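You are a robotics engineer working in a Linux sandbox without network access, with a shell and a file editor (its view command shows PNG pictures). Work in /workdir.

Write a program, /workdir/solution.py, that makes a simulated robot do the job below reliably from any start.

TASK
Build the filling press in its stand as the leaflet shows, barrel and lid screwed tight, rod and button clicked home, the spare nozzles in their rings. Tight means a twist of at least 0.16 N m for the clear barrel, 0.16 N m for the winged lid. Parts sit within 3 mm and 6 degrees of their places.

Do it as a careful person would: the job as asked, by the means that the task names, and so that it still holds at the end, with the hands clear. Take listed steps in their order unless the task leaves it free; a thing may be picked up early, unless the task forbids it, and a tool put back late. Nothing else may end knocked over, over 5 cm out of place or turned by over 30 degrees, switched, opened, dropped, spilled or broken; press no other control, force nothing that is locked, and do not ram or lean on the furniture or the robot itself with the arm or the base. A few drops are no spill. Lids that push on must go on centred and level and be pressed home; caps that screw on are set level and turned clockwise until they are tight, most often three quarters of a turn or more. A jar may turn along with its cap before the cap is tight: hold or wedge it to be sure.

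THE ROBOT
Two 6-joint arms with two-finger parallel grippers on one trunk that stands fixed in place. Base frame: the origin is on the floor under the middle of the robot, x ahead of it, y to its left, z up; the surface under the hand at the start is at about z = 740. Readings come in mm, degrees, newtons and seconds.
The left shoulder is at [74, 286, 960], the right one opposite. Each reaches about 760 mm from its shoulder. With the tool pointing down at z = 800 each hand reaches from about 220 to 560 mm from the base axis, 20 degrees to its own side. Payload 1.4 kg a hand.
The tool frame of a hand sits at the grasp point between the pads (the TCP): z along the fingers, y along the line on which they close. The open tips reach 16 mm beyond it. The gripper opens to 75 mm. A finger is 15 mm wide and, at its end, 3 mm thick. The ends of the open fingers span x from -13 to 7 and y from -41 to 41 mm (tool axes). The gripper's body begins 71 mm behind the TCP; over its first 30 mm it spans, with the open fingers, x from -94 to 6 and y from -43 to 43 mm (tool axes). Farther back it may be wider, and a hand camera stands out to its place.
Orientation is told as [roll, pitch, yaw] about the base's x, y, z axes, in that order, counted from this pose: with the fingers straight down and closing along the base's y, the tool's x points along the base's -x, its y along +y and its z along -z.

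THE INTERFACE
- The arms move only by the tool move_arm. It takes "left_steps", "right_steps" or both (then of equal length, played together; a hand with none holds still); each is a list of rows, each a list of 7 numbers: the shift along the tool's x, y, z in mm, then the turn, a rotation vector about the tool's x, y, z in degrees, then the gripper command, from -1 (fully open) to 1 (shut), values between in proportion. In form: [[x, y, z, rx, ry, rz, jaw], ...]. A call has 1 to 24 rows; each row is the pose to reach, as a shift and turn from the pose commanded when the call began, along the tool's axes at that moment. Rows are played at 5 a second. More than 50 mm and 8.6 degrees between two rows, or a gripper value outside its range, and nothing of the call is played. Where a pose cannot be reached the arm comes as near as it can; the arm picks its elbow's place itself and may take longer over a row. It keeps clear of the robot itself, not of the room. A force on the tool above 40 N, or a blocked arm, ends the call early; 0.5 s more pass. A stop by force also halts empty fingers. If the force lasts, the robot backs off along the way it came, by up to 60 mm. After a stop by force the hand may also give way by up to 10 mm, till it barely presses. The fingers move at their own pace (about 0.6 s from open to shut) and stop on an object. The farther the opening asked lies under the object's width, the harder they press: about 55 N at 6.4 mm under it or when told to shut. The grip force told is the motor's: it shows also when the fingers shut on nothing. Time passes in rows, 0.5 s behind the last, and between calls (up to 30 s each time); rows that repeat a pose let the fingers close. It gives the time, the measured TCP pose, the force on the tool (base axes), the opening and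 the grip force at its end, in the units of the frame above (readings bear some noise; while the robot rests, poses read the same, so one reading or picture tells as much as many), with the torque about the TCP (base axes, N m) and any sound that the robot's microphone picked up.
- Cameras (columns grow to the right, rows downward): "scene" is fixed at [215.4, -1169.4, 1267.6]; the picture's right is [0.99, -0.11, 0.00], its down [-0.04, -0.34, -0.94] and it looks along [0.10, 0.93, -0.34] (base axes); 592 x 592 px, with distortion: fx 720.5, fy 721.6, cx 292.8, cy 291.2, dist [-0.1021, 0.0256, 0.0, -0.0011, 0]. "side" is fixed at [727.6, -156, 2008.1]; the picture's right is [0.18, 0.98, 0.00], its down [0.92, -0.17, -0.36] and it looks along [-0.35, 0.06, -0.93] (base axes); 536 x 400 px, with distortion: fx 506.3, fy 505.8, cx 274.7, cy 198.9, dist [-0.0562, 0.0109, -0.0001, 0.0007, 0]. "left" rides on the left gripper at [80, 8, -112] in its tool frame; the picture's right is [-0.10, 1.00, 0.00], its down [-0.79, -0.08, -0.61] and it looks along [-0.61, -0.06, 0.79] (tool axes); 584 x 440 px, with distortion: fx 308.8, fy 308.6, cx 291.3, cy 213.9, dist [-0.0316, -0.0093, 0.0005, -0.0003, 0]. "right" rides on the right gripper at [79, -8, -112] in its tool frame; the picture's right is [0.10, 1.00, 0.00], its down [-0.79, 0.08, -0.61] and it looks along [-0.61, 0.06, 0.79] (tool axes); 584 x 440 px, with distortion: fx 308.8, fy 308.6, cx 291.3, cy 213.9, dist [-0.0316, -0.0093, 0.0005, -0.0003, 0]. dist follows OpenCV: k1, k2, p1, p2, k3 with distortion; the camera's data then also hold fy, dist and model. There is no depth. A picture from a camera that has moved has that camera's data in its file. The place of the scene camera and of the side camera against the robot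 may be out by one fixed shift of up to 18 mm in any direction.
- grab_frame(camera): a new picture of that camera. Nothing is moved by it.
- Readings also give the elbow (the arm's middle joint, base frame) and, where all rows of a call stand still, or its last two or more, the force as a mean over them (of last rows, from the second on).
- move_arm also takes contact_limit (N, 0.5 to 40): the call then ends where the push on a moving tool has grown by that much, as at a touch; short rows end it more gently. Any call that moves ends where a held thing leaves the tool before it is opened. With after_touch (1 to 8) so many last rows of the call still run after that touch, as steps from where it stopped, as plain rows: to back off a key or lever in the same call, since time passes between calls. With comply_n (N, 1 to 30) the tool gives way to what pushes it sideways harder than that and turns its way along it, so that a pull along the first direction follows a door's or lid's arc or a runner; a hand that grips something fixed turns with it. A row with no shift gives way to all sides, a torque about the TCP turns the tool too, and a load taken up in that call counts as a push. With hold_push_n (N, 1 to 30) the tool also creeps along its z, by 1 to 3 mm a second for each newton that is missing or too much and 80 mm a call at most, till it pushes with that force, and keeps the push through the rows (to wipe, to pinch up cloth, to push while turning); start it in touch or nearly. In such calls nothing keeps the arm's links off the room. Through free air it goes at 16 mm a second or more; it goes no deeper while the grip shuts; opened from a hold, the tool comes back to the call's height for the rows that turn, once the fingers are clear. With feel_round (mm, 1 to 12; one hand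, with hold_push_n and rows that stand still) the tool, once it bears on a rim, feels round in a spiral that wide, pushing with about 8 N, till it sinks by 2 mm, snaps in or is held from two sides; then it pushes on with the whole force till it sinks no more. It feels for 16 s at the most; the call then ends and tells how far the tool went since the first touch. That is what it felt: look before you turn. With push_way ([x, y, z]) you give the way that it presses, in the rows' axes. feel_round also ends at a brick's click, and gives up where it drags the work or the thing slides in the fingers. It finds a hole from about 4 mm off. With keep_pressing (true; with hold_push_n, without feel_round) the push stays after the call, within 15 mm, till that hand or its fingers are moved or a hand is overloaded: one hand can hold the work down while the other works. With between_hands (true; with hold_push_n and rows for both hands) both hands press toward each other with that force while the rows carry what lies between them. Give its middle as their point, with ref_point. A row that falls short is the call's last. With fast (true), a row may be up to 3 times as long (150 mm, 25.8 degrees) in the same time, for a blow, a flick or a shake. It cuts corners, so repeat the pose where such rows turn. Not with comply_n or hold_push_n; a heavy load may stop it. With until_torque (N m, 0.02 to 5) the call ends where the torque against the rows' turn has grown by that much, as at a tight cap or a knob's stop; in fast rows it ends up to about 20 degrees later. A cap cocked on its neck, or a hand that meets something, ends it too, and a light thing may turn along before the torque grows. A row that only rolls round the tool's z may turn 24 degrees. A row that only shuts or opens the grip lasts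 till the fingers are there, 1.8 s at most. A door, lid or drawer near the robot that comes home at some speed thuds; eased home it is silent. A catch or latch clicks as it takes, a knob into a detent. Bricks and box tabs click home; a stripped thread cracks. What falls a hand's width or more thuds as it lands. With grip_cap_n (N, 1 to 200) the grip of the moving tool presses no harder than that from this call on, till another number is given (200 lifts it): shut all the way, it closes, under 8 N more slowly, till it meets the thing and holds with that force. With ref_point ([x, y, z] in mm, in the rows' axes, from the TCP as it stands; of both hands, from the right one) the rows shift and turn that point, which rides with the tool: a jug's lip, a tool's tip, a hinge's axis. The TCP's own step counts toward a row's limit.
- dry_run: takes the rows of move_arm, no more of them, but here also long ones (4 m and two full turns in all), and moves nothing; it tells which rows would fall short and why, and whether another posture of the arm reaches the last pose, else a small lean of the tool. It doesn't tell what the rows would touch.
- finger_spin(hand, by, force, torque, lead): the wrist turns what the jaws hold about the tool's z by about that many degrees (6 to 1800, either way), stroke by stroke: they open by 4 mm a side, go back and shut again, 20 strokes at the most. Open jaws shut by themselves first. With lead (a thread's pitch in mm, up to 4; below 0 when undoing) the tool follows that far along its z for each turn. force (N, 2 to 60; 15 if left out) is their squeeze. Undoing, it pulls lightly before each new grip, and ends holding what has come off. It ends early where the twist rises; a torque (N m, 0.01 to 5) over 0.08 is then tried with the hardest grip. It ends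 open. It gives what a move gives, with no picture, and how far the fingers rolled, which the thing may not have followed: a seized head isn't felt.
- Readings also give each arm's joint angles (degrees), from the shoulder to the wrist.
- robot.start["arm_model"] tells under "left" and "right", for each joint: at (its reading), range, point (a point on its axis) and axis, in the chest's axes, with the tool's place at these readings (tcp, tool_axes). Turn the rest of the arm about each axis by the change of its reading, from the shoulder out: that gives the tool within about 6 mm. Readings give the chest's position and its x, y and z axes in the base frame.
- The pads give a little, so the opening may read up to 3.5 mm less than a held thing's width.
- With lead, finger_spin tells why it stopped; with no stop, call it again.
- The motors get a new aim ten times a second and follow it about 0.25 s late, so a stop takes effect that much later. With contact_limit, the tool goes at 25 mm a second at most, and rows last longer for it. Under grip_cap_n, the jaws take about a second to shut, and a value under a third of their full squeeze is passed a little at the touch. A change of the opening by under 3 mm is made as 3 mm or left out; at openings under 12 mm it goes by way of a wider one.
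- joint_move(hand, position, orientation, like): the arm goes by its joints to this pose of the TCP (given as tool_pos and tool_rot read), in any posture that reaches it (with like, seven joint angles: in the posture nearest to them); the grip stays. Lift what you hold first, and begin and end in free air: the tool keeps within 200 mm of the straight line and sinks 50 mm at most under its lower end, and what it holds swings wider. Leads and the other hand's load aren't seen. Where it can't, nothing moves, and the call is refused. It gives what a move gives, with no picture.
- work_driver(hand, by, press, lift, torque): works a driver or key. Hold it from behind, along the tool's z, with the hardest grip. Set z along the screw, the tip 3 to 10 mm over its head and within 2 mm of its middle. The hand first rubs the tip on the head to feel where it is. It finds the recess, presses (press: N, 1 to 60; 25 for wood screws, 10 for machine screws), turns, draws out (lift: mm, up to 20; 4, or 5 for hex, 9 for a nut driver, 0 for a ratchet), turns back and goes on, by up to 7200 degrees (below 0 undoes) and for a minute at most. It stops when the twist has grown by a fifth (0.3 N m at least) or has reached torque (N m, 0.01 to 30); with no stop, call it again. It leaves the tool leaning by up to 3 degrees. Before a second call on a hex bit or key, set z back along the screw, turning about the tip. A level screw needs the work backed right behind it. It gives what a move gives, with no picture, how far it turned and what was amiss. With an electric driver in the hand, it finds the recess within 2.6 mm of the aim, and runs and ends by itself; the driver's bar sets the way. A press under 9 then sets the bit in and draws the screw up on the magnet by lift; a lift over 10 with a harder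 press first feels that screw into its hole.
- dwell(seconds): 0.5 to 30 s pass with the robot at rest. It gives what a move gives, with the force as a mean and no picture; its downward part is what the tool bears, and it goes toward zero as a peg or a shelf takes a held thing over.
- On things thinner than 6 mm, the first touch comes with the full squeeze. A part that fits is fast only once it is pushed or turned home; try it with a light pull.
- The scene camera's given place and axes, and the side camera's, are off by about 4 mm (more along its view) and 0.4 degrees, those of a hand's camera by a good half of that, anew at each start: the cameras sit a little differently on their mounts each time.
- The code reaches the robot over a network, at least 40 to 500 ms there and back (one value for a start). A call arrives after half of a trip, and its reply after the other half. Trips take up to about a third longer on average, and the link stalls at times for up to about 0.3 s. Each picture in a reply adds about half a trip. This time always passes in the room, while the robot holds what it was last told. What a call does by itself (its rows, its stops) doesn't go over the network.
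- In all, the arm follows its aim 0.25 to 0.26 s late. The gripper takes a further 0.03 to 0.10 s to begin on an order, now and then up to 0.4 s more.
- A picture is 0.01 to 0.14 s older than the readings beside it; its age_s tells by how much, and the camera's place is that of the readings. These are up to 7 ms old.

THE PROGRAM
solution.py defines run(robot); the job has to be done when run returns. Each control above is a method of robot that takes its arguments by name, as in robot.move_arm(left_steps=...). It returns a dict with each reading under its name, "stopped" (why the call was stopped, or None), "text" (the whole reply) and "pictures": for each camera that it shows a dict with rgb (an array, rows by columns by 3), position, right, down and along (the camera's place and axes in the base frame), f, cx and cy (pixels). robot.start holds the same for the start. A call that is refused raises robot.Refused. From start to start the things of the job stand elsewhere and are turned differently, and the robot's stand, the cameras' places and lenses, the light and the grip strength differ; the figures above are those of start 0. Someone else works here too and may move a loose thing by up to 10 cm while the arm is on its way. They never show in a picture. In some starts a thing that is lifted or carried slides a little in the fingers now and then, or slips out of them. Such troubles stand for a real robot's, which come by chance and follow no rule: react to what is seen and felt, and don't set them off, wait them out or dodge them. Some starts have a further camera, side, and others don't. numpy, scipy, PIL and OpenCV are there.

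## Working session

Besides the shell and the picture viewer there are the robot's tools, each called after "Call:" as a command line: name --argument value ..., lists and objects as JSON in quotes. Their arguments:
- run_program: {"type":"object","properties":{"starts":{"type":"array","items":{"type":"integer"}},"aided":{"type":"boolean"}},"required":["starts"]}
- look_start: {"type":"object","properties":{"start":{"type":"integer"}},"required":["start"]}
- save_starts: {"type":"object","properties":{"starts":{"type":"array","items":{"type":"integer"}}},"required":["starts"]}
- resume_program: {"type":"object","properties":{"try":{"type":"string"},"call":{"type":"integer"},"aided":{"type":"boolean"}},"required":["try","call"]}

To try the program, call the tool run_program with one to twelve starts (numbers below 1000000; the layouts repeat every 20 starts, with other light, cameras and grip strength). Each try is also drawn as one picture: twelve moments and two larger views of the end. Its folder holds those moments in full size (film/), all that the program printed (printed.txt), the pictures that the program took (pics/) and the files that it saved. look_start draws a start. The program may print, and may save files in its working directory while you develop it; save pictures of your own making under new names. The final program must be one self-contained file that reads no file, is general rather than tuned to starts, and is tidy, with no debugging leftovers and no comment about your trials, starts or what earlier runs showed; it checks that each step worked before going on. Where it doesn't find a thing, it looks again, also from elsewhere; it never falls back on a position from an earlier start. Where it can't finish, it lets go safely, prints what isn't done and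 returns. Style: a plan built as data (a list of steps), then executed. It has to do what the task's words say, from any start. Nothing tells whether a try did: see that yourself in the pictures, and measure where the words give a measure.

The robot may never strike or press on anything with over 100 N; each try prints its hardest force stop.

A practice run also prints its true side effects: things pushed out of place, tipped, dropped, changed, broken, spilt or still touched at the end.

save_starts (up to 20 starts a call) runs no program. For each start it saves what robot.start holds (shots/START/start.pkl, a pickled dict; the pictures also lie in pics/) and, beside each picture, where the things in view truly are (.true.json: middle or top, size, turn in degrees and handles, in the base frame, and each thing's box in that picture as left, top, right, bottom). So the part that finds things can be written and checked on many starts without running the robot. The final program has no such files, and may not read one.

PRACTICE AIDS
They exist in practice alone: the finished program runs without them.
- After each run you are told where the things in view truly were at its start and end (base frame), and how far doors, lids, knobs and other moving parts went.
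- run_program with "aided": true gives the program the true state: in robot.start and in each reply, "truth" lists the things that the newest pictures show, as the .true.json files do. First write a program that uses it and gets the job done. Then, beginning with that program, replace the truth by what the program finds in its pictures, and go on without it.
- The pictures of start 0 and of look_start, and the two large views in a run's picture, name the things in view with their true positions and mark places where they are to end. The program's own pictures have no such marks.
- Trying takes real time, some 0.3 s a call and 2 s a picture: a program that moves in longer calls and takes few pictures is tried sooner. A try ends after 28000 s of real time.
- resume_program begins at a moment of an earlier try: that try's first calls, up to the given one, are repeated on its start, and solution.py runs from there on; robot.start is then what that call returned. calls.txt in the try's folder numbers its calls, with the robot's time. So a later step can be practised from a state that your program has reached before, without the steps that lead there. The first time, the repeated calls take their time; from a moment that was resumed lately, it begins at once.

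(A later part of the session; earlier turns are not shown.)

```bash
cd /workdir && cat src/f_arm.py src/g_space.py
```

```text
# ---------------------------------------------------------------- moving an arm

OPEN = 75.0
PARKED = {side: inverse(side, Pose([270, 450 * s, 1000], tool_axes(0, 0))) for side, s in SIDES.items()}


class Trouble(Exception):
    """A step did not go as it should."""


class Arm:
    """One arm. Its aims are joint angles in the terms of its readings; its poses are the true ones."""
    LEAD = np.array([0.1, 0.45, 0.35, 0.2, 0.2, 0.2])  # how far friction keeps a moving joint behind its aim
    FRICTION = np.array([0.15, 0.45, 0.55, 0.3, 0.2, 0.25])  # the spread of that lag at rest
    ROW_TURN, ROWS = 6.0, 24

    def __init__(self, robot, side, calibration):
        self.robot, self.side, self.calibration = robot, side, calibration
        self.opening, self.load, self.heard = OPEN, None, ""
        self.note(robot.start)
        self.aim = self.q

    def note(self, reply):
        self.q = inverse(self.side, read_pose(reply, self.side))
        self.width = reply[f"{self.side}_grip_width"]
        self.heard += str(reply.get("heard") or "")
        self.reply = reply

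    @property
    def tool(self):
        return self.calibration.tool(self.side, self.q)

    @property
    def parked(self):
        return length(self.q - PARKED[self.side]) < 5

    @property
    def holding(self):
        if self.load is None or self.load.hold.loose:
            return self.load is not None and self.width > 5
        return abs(self.width - self.load.hold.width + 1) < 4

    @property
    def clicked(self):
        return "snap" in self.heard or "click" in self.heard

    def reading_for(self, tool):
        return self.calibration.reading_for(self.side, tool)

    def take_aim(self):
        """Makes the robot's commanded pose known again; the hand must be in free air."""
        tool = forward(self.side, self.aim)
        turn = Rotation.from_matrix(tool.rot @ TOOL_DOWN).as_euler("xyz", degrees=True)
        with contextlib.suppress(self.robot.Refused):
            self.note(self.robot.joint_move(hand=self.side, position=tool.pos.tolist(), orientation=turn.tolist(),
                                            like=np.insert(self.aim, 2, 0).tolist()))

    def between(self, first, last, pace):
        """Joint angles on the way from first to last, at most pace mm of the tool's way apart; less with the elbow nearly straight."""
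        pace = min(pace, max(min(first[2], last[2]) - 10, 12))
        tools = [forward(self.side, q) for q in np.linspace(first, last, 5)]
        steps = np.array([a.step_to(b) for a, b in zip(tools, tools[1:])]).reshape(-1, 2, 3)
        count = int(np.ceil(4 * (np.linalg.norm(steps, axis=2) / [pace, self.ROW_TURN]).max()))
        return list(np.linspace(first, last, max(count, 1) + 1)[1:])

    def rows(self, aims, opening):
        steps = [forward(self.side, self.aim).inverse * forward(self.side, q) for q in aims]
        rows = [[*step.pos, *rotation_vector(step.rot), 1 - 2 * opening / OPEN] for step in steps]
        return {f"{self.side}_steps": np.array(rows).tolist()}

    def play(self, aims, pace=35.0, **options):
        aims = [q for first, last in zip([self.aim, *aims], aims) for q in self.between(first, last, pace)]
        for part in np.array_split(aims, np.ceil(len(aims) / self.ROWS)):
            reply = self.robot.move_arm(**self.rows(part, self.opening), **options)
            self.note(reply)
            fault = reply["stopped"] or ("out of reach" in reply["text"] and "out of reach")
            self.aim = self.q if fault else part[-1]
            if fault:
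                raise Trouble(f"the {self.side} arm did not get there: {fault}")

    def may_descend(self, tool, rise, opening):
        """Whether the robot would let the hand come down to this pose: it keeps clear of its own body."""
        aims = [*np.linspace(self.aim, self.reading_for(tool.shifted(Z * rise)), 8)[1:], self.reading_for(tool)]
        return "body" not in self.robot.dry_run(**self.rows(aims, opening))["text"]

    def move_to(self, tool, pace=12.0):
        """Goes straight to the pose, ever more slowly, aiming past it by as much as friction holds the joints back."""
        start, goal = self.tool, self.reading_for(tool)
        step = start.step_to(tool)
        count = int(1.5 * max(length(step[:3]) / pace, length(step[3:]) / 4)) + 1
        shares = 1 - np.linspace(1, 0, count + 1)[1:] ** 1.7
        lead = self.LEAD * np.clip((goal - self.q) / 0.15, -1, 1)
        self.play([self.reading_for(start.moved(step * share)) + lead for share in shares] + [goal + lead])

    def settle_at(self, tool, tolerance=1.0):
        for share in (1, 1, 1.5, 2.5, 2.5):
            self.move_to(tool)
            if length(self.tool.pos - tool.pos) < tolerance * share:
                break

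    def torque_map(self, q, point):
        """The matrix that gives the joint torques for a force at the point and a torque."""
        _, points, axes = arm_chain(self.side, q + self.calibration.joint_error(self.side, q))
        return np.c_[np.cross(axes, point - points) / 1000, axes]

    def pressing_aim(self, tool, point, force):
        """The aim at which the soft joints make the tool, held at this pose, exert the force at the point."""
        q = self.reading_for(tool)
        return q + (1 / JOINT_STIFFNESS + self.calibration.sag(self.side)) * (self.torque_map(q, point)[:, :3] @ force)

    def exerted(self, point, expected=np.zeros(3)):
        """The likeliest force at the point, and torque about it, that explain the joints' lag behind their aims."""
        torques = self.torque_map(self.q, point)
        expected, spread = np.r_[expected, 0, 0, 0], np.diag(np.square([2, 2, 3, 0.15, 0.15, 1]))
        friction = np.diag(np.square(self.FRICTION * JOINT_STIFFNESS))
        surplus = JOINT_STIFFNESS * (self.aim - self.q) - torques @ expected
        return expected + spread @ torques.T @ np.linalg.solve(torques @ spread @ torques.T + friction, surplus)

    def loaded_tool(self):
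        """The tool's pose while it presses on something."""
        bent = self.calibration.sag(self.side) * JOINT_STIFFNESS * (self.aim - self.q)
        return self.calibration.tool(self.side, self.q - bent)

    def open_to(self, opening):
        self.opening = min(opening, OPEN)
        for _ in range(3):
            self.play([self.aim] * 2)
            if self.width > self.opening - 4:
                break

    def grip(self, force):
        self.opening = 0.0
        for _ in range(3):
            self.play([self.q] * 3, grip_cap_n=force)
            if self.reply[f"{self.side}_grip_force"] > 12:
                break

    def look(self):
        self.note(self.robot.dwell(seconds=0.5))
        picture = self.robot.grab_frame(camera=self.side)["pictures"][self.side]
        camera = self.calibration.camera(self.side, self.q)[0]
        held = [(self.load.thing.shape, self.tool * self.load.pose)] if self.load else []
        return View(picture, self.side, self.q, camera, gripper_shapes(self.tool, self.width) + held)


# ---------------------------------------------------------------- keeping clear, and choosing grasps

GRIP_POINT = np.array([1.0, 0, 10])  # where a held part's axis passes between the pads
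FINGERTIP = np.array([1.0, 0, 15])
FINGER_BALLS = np.array([(x, r, z, r) for z, r, xs in ((13.5, 1.8, (-3.5, 1, 5.5)), (5, 2.6, (-8, -2, 4.5)), (-8, 4, (-17, -7, 3)),
                                                       (-22, 6.5, (-26, -12, 1)), (-38, 10, (-35, -18, -2)), (-55, 13, (-45, -24, -4)))
                         for x in xs])
BODY_BALLS = np.array([(x, y, -84, 23) for x in (-76, -44, -12) for y in (-28, 0, 28)] +
                      [(-44, 0, -120, 45), (-44, 0, -166, 48), (20, 0, -115, 18), (50, 0, -115, 18), (80, 0, -112, 28)])
TRUNK = [box((-300, 168), (-600, 600), (0, 872)),
         *[prism([(arm_base(side) + turn_z(a)[:, 0] * 72)[:2] for a in range(15, 360, 30)], 0, 1000) for side in SIDES]]
OTHER_ARM = {side: box((0, 420), (-s * 330, -s * 700), (960, 1400)) for side, s in SIDES.items()}
TILTS = (-75, -60, -45, -30, -15, 0, 8, 15, 22, 30, 37, 45, 52, 60, 70, 90)
REGRASP_EFFORT = 2.0
DRAG = 80.0
JOINT_RESERVE, JOINT_SPARE = np.array([8, 8, 2, 1.5, 9, 3]), np.array([8, 8, 36, 10, 12, 8])


def stack(poses):
    return Pose([p.pos for p in poses], [p.rot for p in poses])


def column(points):
    """The room that the points take up, down to below the table."""
    return Hull(np.r_[points, points * [1, 1, 0]])


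def hand_balls(opening, load=None):
    """Rows of centre and radius, in the tool's frame, that cover the hand and what it holds."""
    balls = [BODY_BALLS, *[(FINGER_BALLS + [0, opening / 2, 0, 0]) * [1, s, 1, 1] for s in (-1, 1)]]
    if load:
        corners, middle = load.thing.shape.corners, load.thing.shape.centre[2]
        points = np.concatenate([corners + (middle - corners[:, 2:]) * Z * k for k in (0, 0.35, 0.7)])
        balls.append(np.c_[load.pose(points), np.zeros(len(points))])
    return np.concatenate(balls)


def clearance(tools, balls, obstacles, fingertips_low=False, floor=TABLE):
    """For each of a stack of tool poses, the least distance from the obstacles and the floor."""
    points = tools.pos[:, None] + balls[:, :3] @ tools.rot.transpose(0, 2, 1)
    gaps = points[..., 2] - floor + fingertips_low * np.select([balls[:, 2] > -10, balls[:, 0] < -60], [30, -8])
    low, high = points.min((0, 1)) - 70, points.max((0, 1)) + 70
    for hull in obstacles:
        if (hull.corners.max(0) > low).all() and (hull.corners.min(0) < high).all():
            gaps = np.minimum(gaps, hull.distance(points))
    return (gaps - balls[:, 3]).min(1)


def reach_effort(arm, tools, spare):
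    """How awkward each of a stack of tool poses is for the joints; infinite out of reach."""
    q = inverse(arm.side, tools) - arm.calibration.joint_error(arm.side, np.array([0, 35, 70, 50, 90, 0.0]))
    margins = joint_margins(q)
    effort = 3 * np.exp(-np.maximum(margins, 0) / 6).sum(-1) + ((q[..., 4] - 90) / 50) ** 2 + (q[..., 5] / 120) ** 2
    effort += 8 * spare * (np.clip(1 - (margins - JOINT_RESERVE) / JOINT_SPARE, 0, 1) ** 2).sum(-1)
    return np.where((margins > JOINT_RESERVE).all(-1), effort, np.inf)


def pose_effort(arm, tools, rise, balls, obstacles, spare, least_gap):
    """The same with the way up from each pose, and with how near the hand comes to the obstacles."""
    effort = np.maximum(reach_effort(arm, tools, spare), reach_effort(arm, tools.shifted(Z * rise), spare))
    within = np.isfinite(effort)
    if within.any():
        tools = Pose(tools.pos[within], tools.rot[within])
        gap, from_trunk = clearance(tools, balls, obstacles, fingertips_low=True), clearance(tools, balls, TRUNK, floor=0)
        effort[within] += np.where(gap > least_gap, 5 * np.exp(-gap.clip(least_gap) / 5) + 4 * np.exp(-abs(from_trunk) / 12), np.inf)
    return effort


def route(arm, goal, obstacles):
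    """Joint angles to pass through on a clear way to the goal, over the things and if need be nearer to the shoulder."""
    balls = hand_balls(arm.width, arm.load)

    def gaps(qs):
        return clearance(stack([arm.calibration.tool(arm.side, q) for q in qs]), balls, obstacles)

    def retreats(q):
        tool = arm.calibration.tool(arm.side, q)
        inward = unit((arm_base(arm.side) - tool.pos) * [1, 1, 0])
        options = [arm.reading_for(tool.shifted(Z * up + inward * back)) for up in (40, 80, 130, 180) for back in (0, 0.5 * up, -0.4 * up)]
        options += [q - [0, angle, 0, 0, 0, 0] for angle in (6, 12, 20, 30)]
        return [q, *np.clip(options, JOINT_MIN + 3, JOINT_MAX - 3)]

    def clear(first, last, *least):
        way = [first, *arm.between(first, last, 15)]
        return (gaps(way) > np.linspace(*least, len(way))).all()

    for wanted in (25.0, 10.0, 5.0):
        ends = []
        for q, gap in zip((arm.q, goal), gaps([arm.q, goal])):
            least = min(gap - 3, wanted)
            ends.append([via for via in retreats(q) if gaps([via])[0] > wanted and clear(q, via, least, least)])
        pairs = sorted(itertools.product(*ends), key=lambda p: length(p[0] - arm.q) + length(p[1] - p[0]) + length(goal - p[1]))
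        for first, last in pairs:
            if clear(first, last, wanted - 3, wanted - 3):
                return [first, last, goal]
    raise Trouble(f"the {arm.side} arm finds no clear way")


def grasp_pose(hold, spin, tilt):
    """The tool's pose on a part."""
    axes = tool_axes(spin, tilt)
    below = -min((axes @ (np.array([x, 0, 15.0]) - GRIP_POINT))[2] for x in (-5, 7))
    return Pose(Z * hold.fingertips, turn_x(180 * hold.from_below)) * Pose(Z * below - axes @ GRIP_POINT, axes)


@functools.cache
def grasp_poses(hold, spins):
    return stack([grasp_pose(hold, spin, tilt) for tilt in TILTS for spin in spins])


def upright(pose):
    return pose.axis[2] > 0.9


def end_for_end(shape, pose):
    return pose * Pose(Z * shape.high[2], turn_y(180))


def resting(shape, yaw, lean, point=np.zeros(3)):
    """The pose in which the shape touches the table, its middle over the point and its axis leaning toward the yaw."""
    rot = turn_z(yaw) @ turn_y(lean)
    return Pose([*(point - rot @ shape.centre)[:2], TABLE - (shape.corners @ rot[2]).min()], rot)


def settled(thing, pose):
    """The nearest pose in which the thing rests on the table."""
    lean = min(thing.leans, key=lambda lean: abs(angle_between(pose.axis, Z) - lean))
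    yaw = bearing(pose.axis) if lean % 180 else pose.yaw + lean
    return resting(thing.shape, yaw, lean, pose(thing.shape.centre))


@dataclass
class Load:
    thing: Thing
    hold: Hold
    pose: Pose     # in the tool's frame
    gripped: Pose  # the same as the fingers took it, or after it last slid


@dataclass
class Site:
    """Where a part is taken from or brought to."""
    pose: Pose
    rise: float = 50.0    # how far the hand comes and goes straight up
    touching: tuple = ()  # things that the fingers may come close to
    play: float = 20.0    # how much wider than the part the fingers open
    lean_effort: float = 0.5
    turn_step: int = 360  # the part may come there turned by any multiple of this
    swing: tuple = (0,)   # the clockwise turns that the hand must be able to give it there
    askew_effort: float = 0.0  # for any turn but a half or a whole one

    def opening(self, hold):
        return min(hold.width + min(self.play, hold.play), OPEN)

    @property
    def turns(self):
        return np.arange(0, 360, self.turn_step)

    def weigh(self, efforts):
        """For each of the turns, which run along the last axis: the greatest effort within the swing about it."""
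        steps = range(min(self.swing) // self.turn_step, max(self.swing) // self.turn_step + 1)
        return np.max([np.roll(efforts, k, -1) for k in steps], 0) + self.askew_effort * (self.turns % 180 > 0)


@dataclass
class Grasp:
    arm: Arm
    hold: Hold
    pose: Pose  # of the tool, in the part's frame
    site: Site

    @property
    def tool(self):
        return self.site.pose * self.pose

    @property
    def rise(self):
        return max(self.site.rise, self.hold.rise)

    @property
    def opening(self):
        return self.site.opening(self.hold)


def placings(load, site):
    """The tool poses that have the load at the site."""
    turns = site.turns if upright(site.pose) else [-bearing(load.pose.rot[1, [1, 0]] * [1, -1]) + half for half in (0, 180)]
    return [site.pose * Pose(rot=turn_z(turn)) * load.pose.inverse for turn in turns]


def nearest_placing(arm, site):
    return min(placings(arm.load, site), key=lambda tool: length(tool.step_to(arm.tool)[3:]))


class Space:
    """What stands on the table, and how the hands get at it."""

    def __init__(self, things, arms):
        self.things, self.arms, self.rooms = things, arms, {}
        self.leaflets, self.known_table = [], None
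        self.failures = []  # the grasps that did not work
        self.beyond = box((0, 1000), (-1000, 1000), (0, TABLE + 120))

    def note_table(self):
        """The table is known wherever a thing of the kit has stood. To the left of that, other people's things may stand."""
        points = [t.pose(t.shape.corners) for t in self.things.values() if t.pose]
        if self.known_table:
            points.append(self.known_table.corners[self.known_table.hull.vertices])
        self.known_table = column(np.concatenate(points))
        self.beyond = box((0, 1000), (self.known_table.corners[:, 1].max() + 45, 1000), (0, TABLE + 110))

    def room(self, thing):
        if self.rooms.get(thing, [None])[0] is not thing.pose:
            self.rooms[thing] = thing.pose, [column(thing.pose(solid.corners)) for solid in thing.shape.solids]
        return self.rooms[thing][1]

    def obstacles(self, arm=None, without=()):
        hulls = [*TRUNK, self.beyond, *self.leaflets] + [h for t in self.things.values() if t.pose and t not in without for h in self.room(t)]
        return hulls + [OTHER_ARM[arm.side]] if arm else hulls

    def efforts(self, arm, thing, hold, tools, site, spare=True):
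        """How awkward each of a stack of tool poses at the site is; spare leaves room for what a closer look may change."""
        balls, obstacles = hand_balls(site.opening(hold)), self.obstacles(arm, (thing, *site.touching))
        effort = pose_effort(arm, tools, max(site.rise, hold.rise), balls, obstacles, spare, -1.5 if hold.loose else 2.0 * spare)
        lean = np.degrees(np.arccos(np.clip(-tools.rot[:, 2, 2], -1, 1)))
        blind = bool(site.touching) & (tools.rot[:, 2, 0] > 0.2)  # leaning this way, the load hides its hole from the camera
        failed = sum((np.linalg.norm(tools.pos - grasp.tool.pos, axis=1) < 40) & ((tools.rot * grasp.tool.rot).sum((1, 2)) > 2.75)
                     for grasp in self.failures if grasp.arm is arm)
        return effort + site.lean_effort * (lean / 30) ** 2 + hold.effort + 4 * blind + 3 * failed

    def grasps(self, thing, site):
        """For each arm, hold and tilt: the least effort of such a grasp at the site, and that grasp."""
        efforts, grasps = [], []
        for arm, hold in itertools.product(self.arms.values(), thing.holds):
            spins = hold.spins if abs(site.pose.axis[2]) > 0.9 else (0, 180)
            turned, index = np.unique(np.add.outer(spins, site.turns).ravel() % 360, return_inverse=True)
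            effort = self.efforts(arm, thing, hold, site.pose * grasp_poses(hold, tuple(turned)), site).reshape(len(TILTS), -1)
            effort = site.weigh(effort[:, index.reshape(len(spins), -1)]).min(2)
            poses = grasp_poses(hold, spins)
            efforts += list(effort.min(1) + (0 if spins[0] in hold.spins else np.inf))
            grasps += [Grasp(arm, hold, Pose(poses.pos[k], poses.rot[k]), site)
                       for k in effort.argmin(1) + np.arange(len(TILTS)) * len(spins)]
        return np.array(efforts), grasps

    def free_spots(self, thing):
        """Points where the table is known to be there and bare, with room for the thing."""
        points = grid(400, 25) + [450, 0, TABLE]
        points = points[self.known_table.distance(points - Z * 50) < -10]
        gaps = np.min([hull.distance(points - Z * 50) for hull in self.obstacles(without=[thing])], 0)
        spots = []
        for k in np.argsort(-gaps)[:(gaps > thing.shape.high[0] + 18).sum()]:
            if all(length(points[k] - spot) > 55 for spot, _ in spots):
                spots.append((points[k], gaps[k]))
        return spots

    def waysides(self, thing):
        """Sites where the thing can be put down for a new grasp, upright or lying."""
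        sites = []
        for k, (spot, gap) in enumerate(self.free_spots(thing)):
            if thing.stands_well:
                sites.append(Site(resting(thing.shape, 37 * k, 0, spot), turn_step=thing.period or 15))
            if thing.lies_well and gap > thing.shape.radius + 10:
                sites += [Site(resting(thing.shape, 37 * k + yaw, thing.lying_lean, spot)) for yaw in (0, 120, 240)]
        return sites

    def next_carry(self, thing, goal):
        """The grasp and the destination of the first carry on the easiest way to the goal, if there is a way."""
        ends = [thing.pose] if thing.top_known else [thing.pose, end_for_end(thing.shape, thing.pose)]
        takes = [self.grasps(thing, Site(pose)) for pose in ends]
        take = np.array([efforts for efforts, _ in takes])
        sites, leave = [goal], self.grasps(thing, goal)[0][None]
        onward = leave
        if (take + leave).min() > leave.min() + REGRASP_EFFORT:
            sites += self.waysides(thing)
            leave = np.array([self.grasps(thing, site)[0] for site in sites])
            for _ in range(2):
                remaining = (leave + onward.min(0)).min(1) + REGRASP_EFFORT
                onward = leave + np.r_[0, remaining[1:]][:, None]
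        total = take + onward.min(0)
        if np.isinf(total.min()):
            return None, None
        end, kind = np.unravel_index(total.argmin(), total.shape)
        return takes[end][1][kind], sites[onward[:, kind].argmin()]

    def placing(self, arm, site):
        """The best tool pose that has the arm's load at the site, and its effort."""
        tools = placings(arm.load, site)
        efforts = site.weigh(self.efforts(arm, arm.load.thing, arm.load.hold, stack(tools), site, spare=False))
        return tools[efforts.argmin()], efforts.min()

    def best_stroke(self, thing, site, turn, firm):
        """The grasp in which a seated part can best be given a clockwise turn; firm asks for its first hold."""
        spins, best = tuple(range(0, 360, 15)), (0, None)
        steps = int(np.sign(turn)) * np.arange(min(int(abs(turn) / 15) + 2, 14))
        for arm, hold in itertools.product(self.arms.values(), thing.holds):
            efforts = self.efforts(arm, thing, hold, site.pose * grasp_poses(hold, spins), site).reshape(len(TILTS), -1)
            for (tilt, effort), spin in itertools.product(zip(TILTS, efforts), hold.spins):
                ahead = effort[(spin // 15 - steps) % len(spins)]
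                ahead = ahead[np.cumprod(np.isfinite(ahead)) > 0]
                merit = (1 / (6 + ahead[1:] + 100 * firm * hold.effort)).sum() * (1 if arm.parked else 1.3)
                if merit > best[0] and tilt >= 0 and not hold.from_below:
                    best = merit, Grasp(arm, hold, grasp_pose(hold, spin, tilt), site)
        return best[1]

    # ------------------------------------------------------------ parts that no proper grasp suits

    def loose_grasps(self, thing):
        """Pinches in any heading, the easiest first; a part that cannot be taken lying is pinched so that the hand can tip it up."""
        corners, middle = thing.pose(thing.shape.corners), thing.pose(thing.shape.centre)
        options = []
        for arm, heading, bank in itertools.product(self.arms.values(), range(0, 360, 15), (0, -10, 10, -20, 20)):
            way = turn_z(heading)[:, 1]
            across = (corners - middle) @ way
            hold = Hold(round(np.ptp(across)), round(max(middle[2] - TABLE - 10, 4)), play=14, loose=True)
            if hold.width < OPEN - 10:
                raised = TABLE + abs(np.radians(bank)) * (hold.width + hold.play) / 2
                foot = Pose([*(middle + way * (across.max() + across.min()) / 2)[:2], raised], turn_z(heading) @ turn_x(bank))
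                tools = foot * grasp_poses(hold, (0,))
                efforts = self.efforts(arm, thing, hold, tools, Site(foot, lean_effort=0.1)) + (hold.width + abs(bank)) / 3
                if not thing.lies_well:
                    efforts += [min(angle_between(rotation(way * (tilt - end)) @ thing.pose.axis, Z) for end in range(-55, 56, 22)) / 3
                                for tilt in TILTS]
                options += [(effort, Grasp(arm, hold, thing.pose.inverse * Pose(pos, rot), Site(thing.pose)))
                            for effort, pos, rot in zip(efforts, tools.pos, tools.rot) if np.isfinite(effort)]
        return [grasp for _, grasp in sorted(options, key=lambda option: option[0])]

    def letting_down(self, arm):
        """The tool pose, if any, that has the load just over a free spot and as nearly as can be upright, or lying if it lies well."""
        thing, held = arm.load.thing, arm.load.pose
        axes = np.array([tool_axes(heading, tilt) for tilt in range(-75, 76, 5) for heading in range(0, 360, 30)])
        amiss = abs(np.degrees(np.arccos(np.clip(axes[:, 2] @ held.axis, -1, 1))) - (thing.lying_lean if thing.lies_well else 0))
        feet = np.c_[(axes @ held(thing.shape.centre))[:, :2], (axes[:, 2] @ held(thing.shape.corners).T).min(1)]
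        best = np.inf, None
        for (spot, gap), drop in itertools.product(self.free_spots(thing)[:8], (2, 10, 18)):
            tools = Pose(spot + Z * drop - feet, axes)
            efforts = self.efforts(arm, thing, arm.load.hold, tools, Site(Pose(spot), lean_effort=0.3), spare=False)
            efforts += amiss / (12 if thing.lies_well else 3) + drop / 4 + 200 / gap
            if efforts.min() < best[0]:
                best = efforts.min(), Pose(tools.pos[efforts.argmin()], axes[efforts.argmin()])
        return best[1]

    def best_drag(self, thing):
        """The arm, the pose in which its shut fingertips rest on the part, and the shift that draws it to a better place."""
        corners, middle = thing.pose(thing.shape.corners), thing.pose(thing.shape.centre)
        others, best = self.obstacles(without=[thing]), (np.inf, None)
        axes = np.array([tool_axes(heading, tilt) @ turn_z(roll) for heading in range(0, 360, 10)
                         for tilt in range(0, 66, 5) for roll in (-90, 0, 90)])
        for arm, heading in itertools.product(self.arms.values(), range(0, 360, 20)):
            way = turn_z(heading)[:, 0]
            gaps = [min(hull.distance(corners + way * far).min() for hull in others) for far in np.linspace(0, DRAG, 6)]
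            end = middle + way * DRAG
            if min(gaps) < min(gaps[0], 8) - 1 or self.known_table.distance(end * [1, 1, 0] + Z * (TABLE - 50)) > 0:
                continue
            point = np.r_[(middle + way * 0.6 * thing.shape.high[1])[:2], corners[:, 2].max()]
            tools = Pose(point - axes @ FINGERTIP, axes)
            efforts = np.maximum(*(self.efforts(arm, thing, Hold(0, 0, play=0), tools.shifted(way * far), Site(thing.pose, 35))
                                   for far in (0, DRAG)))
            efforts += abs(length((end - arm_base(arm.side))[:2]) - 400) / 5 - min(gaps[-1], 50) / 5
            if efforts.min() < best[0]:
                best = efforts.min(), (arm, Pose(tools.pos[efforts.argmin()], axes[efforts.argmin()]), way * DRAG)
        return best[1]
```

```bash
cd /workdir && cat src/i_scene.py src/h_find.py src/d_parts.py
```

```text
# ---------------------------------------------------------------- looking at the table

# Poses of the left hand for looking over the table (x, y, z, heading, tilt, roll); the right hand's are their mirror images.
SURVEY = [(310, 240, 990, 0, 0, 0), (400, 240, 980, -10, 12, 0), (470, 210, 960, -10, 30, 20), (400, 290, 950, -45, 30, 0),
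          (280, 320, 980, -85, 0, 0), (280, 120, 980, -100, 10, 0), (320, 50, 970, 0, 8, 0), (420, 40, 960, -10, 20, -30),
          (470, 20, 960, -5, 40, 25), (370, 60, 1000, 25, 28, 0), (280, 140, 970, 60, 5, 0), (360, 200, 1080, -15, 45, -35)]
TABLE_MIDDLE = np.array([400, 35, TABLE])
GOOD_MATCH, FAINT_MATCH = 0.55, 0.38  # a faint match counts only where other views bear it out


class Scene:
    """The arms, and what their cameras have shown of the things on the table."""

    def __init__(self, robot):
        self.things, self.calibration = kit(), Calibration(robot.start)
        self.arms = {side: Arm(robot, side, self.calibration) for side in SIDES}
        self.space = Space(self.things, self.arms)
        self.stand, self.overview, self.brightness = self.things["stand"], [], 0.0
        self.seated, self.brought = {}, {}  # in the stand's frame: the parts that are in their holes, and that were let go there

    def park(self, arm):
        if not arm.parked:
            arm.play(route(arm, PARKED[arm.side], self.space.obstacles(arm)), pace=45)

    def make_way(self, arm):
        for other in self.arms.values():
            if other is not arm:
                self.park(other)

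    def travel(self, arm, tool):
        self.make_way(arm)
        arm.play(route(arm, arm.reading_for(tool), self.space.obstacles(arm)))

    def look_at_close(self, arm, tool):
        """A picture from the pose in which fine work is to begin."""
        self.travel(arm, tool)
        arm.take_aim()
        return arm.look()

    def look_from(self, places):
        """A picture from each pair of side and tool pose that is in reach and clear of the things."""
        views = []
        for side, tool in places:
            arm = self.arms[side]
            tools = stack([tool.shifted(Z * up) for up in (0, 30, 60)])
            fine = clearance(tools, hand_balls(OPEN, arm.load), self.space.obstacles(arm)) > 30
            fine &= joint_margins(arm.reading_for(tool)).min() > 1
            if fine.any():
                arm.opening = arm.opening if arm.load else OPEN
                self.travel(arm, tool.shifted(Z * 30 * fine.argmax()))
                views.append(arm.look())
        return views

    def survey(self):
        """Photographs the table, works out where the arms truly are and finds all the things."""
        for arm in self.arms.values():
            arm.aim = PARKED[arm.side]
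            arm.take_aim()
        views = self.overview = self.look_from([
            (side, Pose([x, TABLE_MIDDLE[1] + s * y, z], tool_axes(s * heading, tilt) @ turn_z(s * roll)))
            for side, s in SIDES.items() for x, y, z, heading, tilt, roll in SURVEY])
        log("survey", len(views), survey=views)
        points = self.calibration.adjust_to_pictures(views)
        points = views[0].camera.inverse(points)
        self.brightness = table_brightness(TABLE_MIDDLE, 120, views)
        marks, things = {}, list(self.things.values())
        for group, lifts in ((things[:4], range(-6, 3)), (things[4:], (-1, 0, 1))):
            marks.update(self.find_landmarks(group, views, lifts))
            self.calibration.adjust_to_landmarks()
            self.calibration.update(views)
            for thing, mark in marks.items():
                thing.pose = mark.pose
            self.space.leaflets = leaning_sheets(views[0].camera(points))
        for thing in things:
            if not thing.pose:
                self.locate(thing, TABLE_MIDDLE)
        self.space.note_table()
        for view in views:
            view.forget_picture()

    def find_landmarks(self, things, views, lifts):
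        edge_map, marks = EdgeMap(views), {}
        for thing in things:
            seen = self.find(thing, views, edge_map, lifts, 0.65)
            if seen and thing.shape is not ROD:
                marks[thing] = self.calibration.add_landmark(thing.shape, thing.pose, seen, best_views(seen.pos, views))
        return marks

    def blockers(self, thing, pose):
        """The things that may hide parts of this one; what has been fitted is looked at through the barrel."""
        own = (thing, *self.seated) if thing is self.stand else (thing,)
        others = [t for t in self.things.values() if t.pose and t not in own and not (t.shape.clear and thing in self.brought)]
        return [(t.shape, t.pose) for t in others if length(t.pose.pos - pose.pos) < 260]

    def outer_shape(self, thing, without=None):
        """The stand is seen together with the parts that are in it."""
        if thing is not self.stand:
            return thing.shape
        return Group([(STAND, Pose())] + [(t.shape, seat) for t, seat in self.seated.items() if t.pose and t is not without])

    def trial_poses(self, thing, edge_map, lifts):
        """Free places on the table where the thing seems to be."""
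        count = 4 if thing.shape.radius > 80 else 25
        trials = [pose for lean in thing.leans for pose in edge_map.candidates(thing.shape, rest_poses(thing, lean), count, lifts)]
        others = [t for t in self.things.values() if t.pose and t is not thing and t not in self.seated]
        taken = self.space.leaflets + [hull for t in others for hull in self.space.room(t)]
        return [pose for pose in trials if all(hull.distance(pose(thing.shape.centre) * [1, 1, 0] + Z * TABLE) > 3 for hull in taken)]

    def perches(self, thing):
        """Poses off the table in which the thing may be: the rod in the block, and any part about its seat."""
        feet, block = [], self.things["block"].pose
        if thing.shape is ROD and block:
            feet += [block * Pose(ROD_HOLE * [end, 1, 1]) for end in (1, -1)]
        if thing in self.brought:
            feet += [self.stand.pose * self.brought[thing].shifted(Z * up) for up in (0, 6, 12)]
        leans = [np.eye(3)] + [rotation(turn_z(a)[:, 0] * 6) for a in range(0, 360, 45)]
        return [foot * Pose(Z * 14, lean) * Pose(-Z * 14) for foot in feet for lean in leans]

    def agreement(self, thing, pose, views, lean_leeway):
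        """How well the views show the thing at about this pose, and the pose that fits them best."""
        shape, near, blockers = self.outer_shape(thing), best_views(pose(thing.shape.centre), views, 8), self.blockers(thing, pose)
        over_floor = not thing.colour and table_brightness(pose(shape.centre), 35, near) < 0.33 * self.brightness
        if len(near) < 2 or over_floor or not has_colour(thing, pose, near, blockers):
            return 0.0, pose
        leeway = (4, 4, 3, lean_leeway, lean_leeway, 4)
        fit = fit_shape(shape, pose, near, leeway, blockers=blockers)
        if thing.colour and fit.match < 0.7:  # it may have caught on the wrong edges
            shifts = np.concatenate([grid(9, 1.5) + Z * up for up in range(-4, 5, 2)])
            scores = sum(shift_scores(shape, fit.pose, view, shifts, blockers, most=60) for view in near)
            again = fit_shape(shape, fit.pose.shifted(shifts[scores.argmax()]), near, leeway, blockers=blockers)
            fit = again if again.match > fit.match else fit
        if fit.match < 0.4:
            return fit.match, fit.pose
        singles = [fit_shape(shape, fit.pose, [view], (1, 1, 1, 0.2, 0.2, 1), blockers=blockers, reach=3) for view in near]
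        return sum(f.match * f.count for f in singles) / max(sum(f.count for f in singles), 1), fit.pose

    def find(self, thing, views, edge_map, lifts, least):
        """Notes where the thing rests, if the views show it well enough, and gives the pose that it seems to have in them."""
        best, seen, all_ = least, None, []
        for on_table, poses in ((True, self.trial_poses(thing, edge_map, lifts)), (False, self.perches(thing))):
            for pose in poses:
                match, pose = self.agreement(thing, pose, views, 0.3 if on_table else 3)
                if on_table:
                    match -= 0.04 * (abs(angle_between(pose.axis, Z) - thing.leans[0]) > 5) + 0.15 * (thing.shape is ROD)
                if self.space.known_table:
                    match -= max(self.space.known_table.distance(pose(thing.shape.centre) * [1, 1, 0] + Z * 600), 0) / 1500
                match += 0.08 * thing.shape.clear
                all_.append(match)
                if match > best:
                    best, seen, found = match, pose, settled(thing, pose) if on_table else pose
        if seen:
            thing.note_found(found)
        log("  find", thing.name, np.sort(all_)[::-1][:3], seen and (thing.pose(thing.shape.centre), round(angle_between(seen.axis, Z))), SPY.tr(thing.name))
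        return seen

    def locate(self, thing, point):
        """Looks for a thing that is not where it was: first round that point, then over the whole table."""
        for chosen, least in ((best_views(point * [1, 1, 0] + Z * TABLE, self.overview, 6), 0.68), (self.overview, 0.52)):
            views = self.look_from([(v.side, self.calibration.tool(v.side, v.q)) for v in self.overview if v in chosen])
            log("  locate", thing.name, len(views), survey=views)
            if self.find(thing, views, EdgeMap(views), (-1, 0, 1), least):
                self.space.note_table()
                return
        raise Trouble(f"the {thing.name} is nowhere to be seen")

    # ------------------------------------------------------------ measuring from close by

    def measure(self, thing, view, least, without=None, turn=6):
        """The pose of a thing at rest as this view shows it, or None if it isn't about where it was."""
        shape, middle = self.outer_shape(thing, without), thing.pose(thing.shape.centre)
        blockers = self.blockers(thing, thing.pose) + ([(without.shape, without.pose)] if without else [])

        def search(pose, leeway, most_turn):
            step = 200 / thing.shape.radius
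            turns = np.arange(-(most_turn // step), most_turn // step + 1) * step
            poses = [pose.turned_about(middle, turn_z(angle)) for angle in turns]
            return search_shape(shape, poses, view, (*leeway, 0.2, 0.2, 3), blockers=blockers)

        fit = first = search(thing.pose, (3, 3, 1.8), turn)
        if fit.match < 0.7:
            wider = search(search(thing.pose, (6, 6, 4), turn + 12).pose, (3, 3, 1.8), 0)
            fit = wider if wider.match > fit.match + 0.04 else fit
        log("  measure", thing.name, round(fit.match, 2), fit.count, thing.pose.step_to(fit.pose), round(first.match, 2), view=view, items=[(shape, fit.pose)])
        if fit.match < least or fit.count < 40:
            return None
        thing.pose = thing.pose.moved(thing.pose.step_to(fit.pose) * [1, 1, 0, 0, 0, 1])
        return fit.pose

    def shows_stand(self, view):
        return len(shown_edges(STAND, self.stand.pose, view)) > 250

    def glance_at_stand(self, view):
        """A view of the stand from the nearest pose that shows it well; the hand then goes back to where it was."""
        arm, trial = self.arms[view.side], copy.copy(view)
        aim, tool, obstacles = arm.aim, arm.tool, self.space.obstacles(arm)
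        ahead = np.cross(tool.rot[:, 1], Z)
        for dip, back in sorted(itertools.product((0, 10, 20, 30), (0, 40, 80, 120, 160)), key=lambda pair: pair[0] + pair[1] / 4):
            pose = tool.moved(np.r_[Z * 15 - ahead * back, tool.rot[:, 1] * dip])
            trial.move_to(pose * self.calibration.mount(arm.side))
            if (joint_margins(arm.reading_for(pose)).min() > 2 and len(shown_edges(STAND, self.stand.pose, trial)) > 400
                    and clearance(stack([pose]), hand_balls(arm.width, arm.load), obstacles)[0] > 12):
                self.travel(arm, pose)
                view = arm.look()
                arm.play(route(arm, aim, obstacles))
                log("  glance", dip, back)
                break
        return view

    def measure_stand(self, view, without=None):
        """The stand's pose as this view shows it. Where that shows too little, a second view tells how far off it is."""
        whole = view if self.shows_stand(view) else self.glance_at_stand(view)
        pose = self.measure(self.stand, whole, FAINT_MATCH if self.stand.confirmed else 0.5, without, turn=0)
        self.stand.confirmed = False
        if not pose:
            self.locate(self.stand, self.stand.pose.pos)
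        for thing, seat in self.seated.items():
            thing.pose = thing.pose and self.stand.pose * seat
        if not pose:
            raise Trouble("the stand was not seen where it had been")
        if whole is view:
            return pose
        shape = self.outer_shape(self.stand, without)
        sight = turn_onto(Z, pose([POCKET_X, 0, 120]) - view.camera.pos)
        fit = search_shape(shape, [pose], view, (1.2, 1.2, 0.1, 0.01, 0.01, 0.01), sight, self.blockers(self.stand, pose))
        log("  refined", round(fit.match, 2), fit.count, pose.step_to(fit.pose)[:3], view=view, items=[(shape, fit.pose)])
        return fit.pose if fit.match > 0.65 and fit.count > 80 else pose

    def measure_load(self, arm, view):
        """Finds the part between the fingers, where it may have slid or turned."""
        load, tool = arm.load, arm.tool
        if not arm.holding:
            raise Trouble(f"the {load.thing.name} is not in the fingers as it should be")
        if load.hold.loose:
            return
        shape, gripped, leeway = load.thing.shape, tool * load.gripped, (1.5, 1, 1.5, 0.5, 2, 1)
        fit = first = search_shape(shape, [gripped], view, leeway, tool.rot)
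        slid = search_shape(shape, [gripped.shifted(-Z * far) for far in range(0, 16, 3)], view, (0.6, *leeway[1:]), tool.rot)
        log("   slid?", round(slid.match, 2), round(first.match, 2), gripped.step_to(slid.pose)) if length(slid.pose.pos - first.pose.pos) > 2 else None
        if slid.match > fit.match + 0.05:
            fit = slid
        if fit.match < 0.68:
            turned = [gripped.turned_about(tool(GRIP_POINT), rotation(tool.rot[:, 1] * turn)) for turn in range(-30, 31, 3)]
            wider = search_shape(shape, turned, view, (5, 1, 5, 1, 3, 1.5), tool.rot)
            log("   wider", round(wider.match, 2), round(fit.match, 2), load.pose.step_to(tool.inverse * wider.pose))
            fit = wider if wider.match > max(fit.match + 0.12, 0.6) else fit
        log("  in hand", round(fit.match, 2), fit.count, load.gripped.step_to(tool.inverse * fit.pose), view=view, items=[(shape, fit.pose)])
        if fit.match > 0.4:
            load.pose = tool.inverse * fit.pose
            load.gripped = load.gripped if fit is first else load.pose


# ---------------------------------------------------------------- finding things on the table

class EdgeMap:
    """The edges of several views, laid on level planes over the table. A level edge shows sharply on the plane at its height."""
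    CORNER, CELL, CELLS = np.array([140.0, -440.0, TABLE]), 2.0, (360, 480)
    LOWEST, LAYER, LAYERS = -18.0, 3.0, 45
    COARSE = 8

    def __init__(self, views):
        rows, columns = (np.arange(n // self.COARSE) * self.COARSE + (self.COARSE - 1) / 2 for n in self.CELLS)
        plane = self.CORNER + self.CELL * (rows[:, None, None] * X + columns[:, None] * Y)
        images = [self.level_edges(view) for view in views]
        self.spectra = np.zeros((self.LAYERS, *self.CELLS), np.complex64)
        for k in range(self.LAYERS):
            total = np.zeros((*self.CELLS, 3), np.float32)
            for view, image in zip(views, images):
                nearness = np.clip((620 - np.linalg.norm(plane - view.camera.pos, axis=2)) / 200, 0, 1)
                coarse = np.dstack([view.project(plane + Z * (self.LOWEST + k * self.LAYER)), nearness]).astype(np.float32)
                fine = cv2.resize(coarse, self.CELLS[::-1])
                total += cv2.remap(image, np.ascontiguousarray(fine[..., :2]), None, cv2.INTER_LINEAR) * fine[..., 2:]
            self.spectra[k] = fft2((total[..., 0] + 1j * total[..., 1]) / (total[..., 2] + 0.5))

    @staticmethod
    def level_edges(view):
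        """For each pixel the twofold heading that its edge would have if it were level, and whether the pixel counts."""
        lines = cv2.GaussianBlur(view.lines, (0, 0), 0.8)
        strength, angle = np.hypot(lines[..., 0], lines[..., 1]), np.arctan2(lines[..., 1], lines[..., 0]) / 2
        x, y = np.meshgrid(*((np.arange(n) - c) / f for n, c, f in zip(view.size, view.middle, view.focal)))
        normals = np.dstack([np.cos(angle), np.sin(angle), -x * np.cos(angle) - y * np.sin(angle)]) @ view.camera.rot.T
        heading = 2 * np.arctan2(normals[..., 1], normals[..., 0])
        image = np.dstack([strength * np.cos(heading), strength * np.sin(heading), np.ones_like(x)])
        return (image * view.uncovered()[..., None]).astype(np.float32)

    def scores(self, shape, pose, lifts):
        """How well the shape's upper edges fit when it is moved to each cell, and lifted by each number of layers."""
        edges = shape.visible_edges(pose, Z * 5000)
        points, ways = pose(edges[:, :3]), edges[:, 3:] @ pose.rot.T
        level = abs(ways[:, 2]) < 0.6
        points, marks = points[level], -np.exp(2j * np.arctan2(ways[level, 1], ways[level, 0])) / level.sum()
        layers = np.round((points[:, 2] - TABLE - self.LOWEST) / self.LAYER).astype(int)
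        cells = np.round(points[:, :2] / self.CELL).astype(int)
        total = np.zeros((len(lifts), *self.CELLS), np.complex64)
        for layer in np.unique(layers[layers + max(lifts) < self.LAYERS]):
            pattern = np.zeros(self.CELLS, np.complex64)
            np.add.at(pattern, tuple(cells[layers == layer].T), marks[layers == layer])
            total += self.spectra[layer + np.array(lifts)] * fft2(pattern).conj()
        return ifft2(total).real

    def candidates(self, shape, poses, count, lifts):
        """The best places for a shape that rests in one of the poses, which are given over the origin."""
        best, which = np.full(self.CELLS, -1, np.float32), np.zeros(self.CELLS, int)
        for k, pose in enumerate(poses):
            for j, scores in enumerate(self.scores(shape, pose, lifts)):
                which[scores > best] = k * len(lifts) + j
                best = np.maximum(best, scores)
        peaks = np.argwhere(best == cv2.dilate(best, np.ones((11, 11))))
        found = []
        for cell in peaks[np.argsort(-best[tuple(peaks.T)])[:count]]:
            k, j = divmod(which[tuple(cell)], len(lifts))
            found.append(poses[k].shifted([*(self.CORNER[:2] + cell * self.CELL), lifts[j] * self.LAYER]))
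        return found


def rest_poses(thing, lean):
    period = 360 if lean % 180 else thing.period
    count = max(1, round(period * thing.shape.radius / 280))
    return [resting(thing.shape, yaw, lean) for yaw in np.arange(count) * period / count]


def best_views(point, views, count=10):
    """The nearest of the views in which the hand leaves the point in sight."""
    def shown(view):
        return view.shows(view.project(point), 10) and not any(
            shape.hides(pose.inverse(point[None]), pose.inverse(view.camera.pos))[0] for shape, pose in view.blockers)
    return sorted(filter(shown, views), key=lambda view: length(view.camera.pos - point))[:count]


def has_colour(thing, pose, views, blockers=()):
    if not thing.colour:
        return True
    seen = []
    for view in views:
        edges = shown_edges(thing.shape, pose, view, blockers)
        if len(edges) >= 8:
            mask = np.zeros(view.rgb.shape[:2], np.uint8)
            cv2.fillConvexPoly(mask, cv2.convexHull(view.project(pose(edges[:, :3])).astype(np.int32)), 1)
            pixels = view.tone[mask > 0] + 1
            seen.append(np.median(pixels / pixels.sum(1, keepdims=True), 0))
    return bool(seen) and length(np.median(seen, 0) - thing.colour) < 0.11


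def table_brightness(point, radius, views):
    """How bright the plane of the table mostly is round the point."""
    values = []
    for view in views:
        pixels = view.project(grid(radius, radius / 5) + [*point[:2], TABLE])
        columns, rows = pixels[view.shows(pixels)].astype(int).T
        values += list(view.tone[rows, columns].mean(1)[view.uncovered()[rows, columns] > 0])
    return np.median(values) if values else np.nan


def leaning_sheets(points):
    """The room behind each leaflet that the points show."""
    high, sheets = points[points[:, 2] > TABLE + 60], []
    groups = connected_components(distance_matrix(high, high) < 70)[1] if len(high) else []
    for group in np.nonzero(np.bincount(groups) >= 20)[0]:
        x, y, z = high[groups == group].T
        rows, weight = np.c_[np.ones(len(x)), y, z], np.ones(len(x))
        for _ in range(6):
            plane = np.linalg.lstsq(rows * weight[:, None], x * weight, rcond=None)[0]
            weight = 1 / np.hypot(1, (rows @ plane - x) / 3)
        sheets.append(Hull([(plane @ [1, side, height] + depth, side, height) for depth in (-5, 250)
                            for side in (y.min() - 30, y.max() + 30) for height in (TABLE - 60, z.max() + 40)]))
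    return sheets


# ---------------------------------------------------------------- the gripper

def finger_shape(sign):
    """One finger, a little oversize, with its pad at y = 0."""
    sections = [(15.5, -5.5, 0, 3.5), (-8, -22, 0, 7.5), (-55, -55, 2.5, 25), (-72, -60, 2.5, 25)]
    corners = [[(x, sign * y, z) for x in (far, 8) for y in (inner, outer)] for z, far, inner, outer in sections]
    return Shape([Hull(a + b) for a, b in zip(corners, corners[1:])])


FINGERS = {sign: finger_shape(sign) for sign in (-1, 1)}
PALM = Shape([box((-94, 9), (-48, 48), (-100, -58))])


def gripper_shapes(tool, width):
    return [(PALM, tool)] + [(FINGERS[sign], tool * Pose(Y * sign * width / 2)) for sign in FINGERS]


# ---------------------------------------------------------------- the kit; each shape stands on z = 0

POCKET_X, POCKET_FLOOR, RING_XS = -51.0, 44.0, {"green nozzle": 8.0, "pink nozzle": 50.0}
STAND = Shape(
    [box((-89.7, 89.7), (-44.7, 44.7), (3, 17)), box((POCKET_X - 34, POCKET_X + 34), (-34, 34), (16, POCKET_FLOOR)),
     prism(hexagon(58.5, POCKET_X), 43, 50), box((-15, 73), (-20, 20), (16, POCKET_FLOOR)), box((-5, 5), (-5, 5), (0, 4))],
    [prism(hexagon(51.2, POCKET_X), POCKET_FLOOR, 50.01), cylinder(13.8, 17, POCKET_FLOOR + 0.01, POCKET_X),
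     *[cylinder(10.2, 17, POCKET_FLOOR + 0.01, x) for x in RING_XS.values()]],
    [circle_points(17.9, POCKET_FLOOR, x) for x in RING_XS.values()])
ROD_HOLE = np.array([66.0, 0, 4])
BLOCK = Shape([box((-88, 88), (-25, 25), (0, 4)), box((-88, 88), (-20, 20), (3, 32))],
              [cylinder(7.3, 4, 32.01, ROD_HOLE[0]), *[cylinder(10, 4, 32.01, x) for x in (-66, -22, 22)]])
NOZZLE = Shape([Lathe([(0, 0), (4, 0), (10.2, 24), (13.3, 24), (13.3, 38), (8.4, 38), (8.4, 24), (0, 24)])])
RING = Shape([prism(hexagon(50), 0, 15)], [cylinder(21, 3, 15.01), cylinder(10.3, -0.01, 3.01)])
BARREL = Shape([Tube(20.15, 17.3, 100)], clear=True)
PISTON = Shape([Lathe([(0, 0), (15.7, 0), (16.65, 1), (16.65, 10.3), (15.2, 11.5), (9, 11.5), (9, 22.7), (6.2, 22.7), (6.2, 11.5), (0, 11.5)])])
ROD = Shape([Lathe([(0, 0), (5.93, 0), (5.93, 98), (3.9, 98), (3.9, 108), (0, 108)])])
LID = Shape([Lathe([(21, 0), (24.4, 0), (24.4, 15), (11, 15), (11, 23), (6.7, 23), (6.7, 12), (21, 12)]),
             *[prism([(s * x, y) for x, w in ((22, 8), (40.5, 8), (44, 6.5), (45.5, 3)) for y in (-w, w)], 9.5, 15) for s in (-1, 1)]])
BUTTON = Shape([Lathe([(0, 0), (8.5, 0), (8.5, 14), (16.75, 14), (16.75, 23), (9, 24.5), (0, 25)])])


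@dataclass(frozen=True)
class Hold:
    """A place on a part where the fingers can close."""
    width: float
    fingertips: float                        # the height on the part down to which they reach
    spins: tuple = tuple(range(0, 360, 15))  # the headings on the part along which the hand may lie
    effort: float = 0.0
    from_below: bool = False                 # whether the hand comes from the part's lower end
    rise: float = 0.0                        # the least way up that gets the fingers clear of the part
    play: float = 20.0                       # how much wider than the part the fingers open at most
    loose: bool = False                      # whether the part may turn as the fingers close


@dataclass(eq=False)
class Thing:
    name: str
    shape: Shape
    colour: tuple             # its shares of red, green and blue; none if it is clear or mirrors
    leans: tuple = (0,)       # the leans of its axis at which it can rest on the table, the usual one first
    period: int = 0           # the least turn about its axis after which it looks the same; 0 if it is round
    holds: tuple = ()
    force: float = 25.0       # of the grip
    stands_well: bool = True
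    lies_well: bool = False
    pose: Pose = None         # None while it is held or not found
    top_known: bool = True    # whether the pose has the right one of two like ends for its top
    confirmed: bool = False   # whether it has just been found again where it was

    @property
    def lying_lean(self):
        return next(lean for lean in self.leans if lean % 180)

    def note_found(self, pose):
        """The barrel's ends look alike: which is which stays known only if it is found as it was left."""
        middle, former = self.shape.centre, self.pose
        self.confirmed = bool(former) and length((former(middle) - pose(middle))[:2]) < 15 and abs(former.axis @ pose.axis) > 0.9
        if self.shape is BARREL:
            self.top_known &= self.confirmed
            if self.top_known and former.axis @ pose.axis < 0:
                pose = end_for_end(self.shape, pose)
        self.pose = pose


def kit():
    wood, orange, grey = (0.43, 0.36, 0.21), (0.57, 0.29, 0.14), (0.35, 0.36, 0.29)
    nozzles = {"green": (0.24, 0.52, 0.24), "pink": (0.47, 0.26, 0.27), "yellow": (0.49, 0.42, 0.09)}
    lid_holds = (*[Hold(48.8, 3.5, (spin, spin + 180)) for spin in range(-30, 31, 15)],
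                 *[Hold(22, 16.5, (spin, spin + 180), effort=4) for spin in range(0, 180, 15)])
    ring_holds = (Hold(50, 7.5, tuple(range(30, 360, 60))), Hold(57.5, 7.5, (0, 180), effort=6))
    barrel_middle = Hold(40.8, 50, effort=0.3, rise=60)
    barrel_holds = (Hold(40.8, 70), barrel_middle, Hold(40.8, 30, from_below=True), replace(barrel_middle, from_below=True))
    nozzle_holds = (Hold(26.6, 26.5), Hold(26.6, 34.5, from_below=True))
    things = [Thing("stand", STAND, wood, period=360),
              Thing("block", BLOCK, wood, period=180),
              Thing("ring", RING, orange, (0, 180, 90), 60, ring_holds, 35),
              Thing("lid", LID, orange, (0, 180), 180, lid_holds, 200),
              Thing("button", BUTTON, orange, (0, 180, 59), 0, (Hold(33.5, 12),), 200),
              Thing("piston", PISTON, grey, (0, 180, 123), 0, (Hold(18, 14, play=11),)),
              Thing("barrel", BARREL, (), (90, 0), 0, barrel_holds, 35, lies_well=True),
              *[Thing(f"{name} nozzle", NOZZLE, colour, (0, 69, 180), 0, nozzle_holds, stands_well=False, lies_well=True)
                for name, colour in nozzles.items()],
              Thing("rod", ROD, (), (90, 0), 0, (Hold(12, 80),), 200, stands_well=False, lies_well=True)]
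    return {thing.name: thing for thing in things}
```

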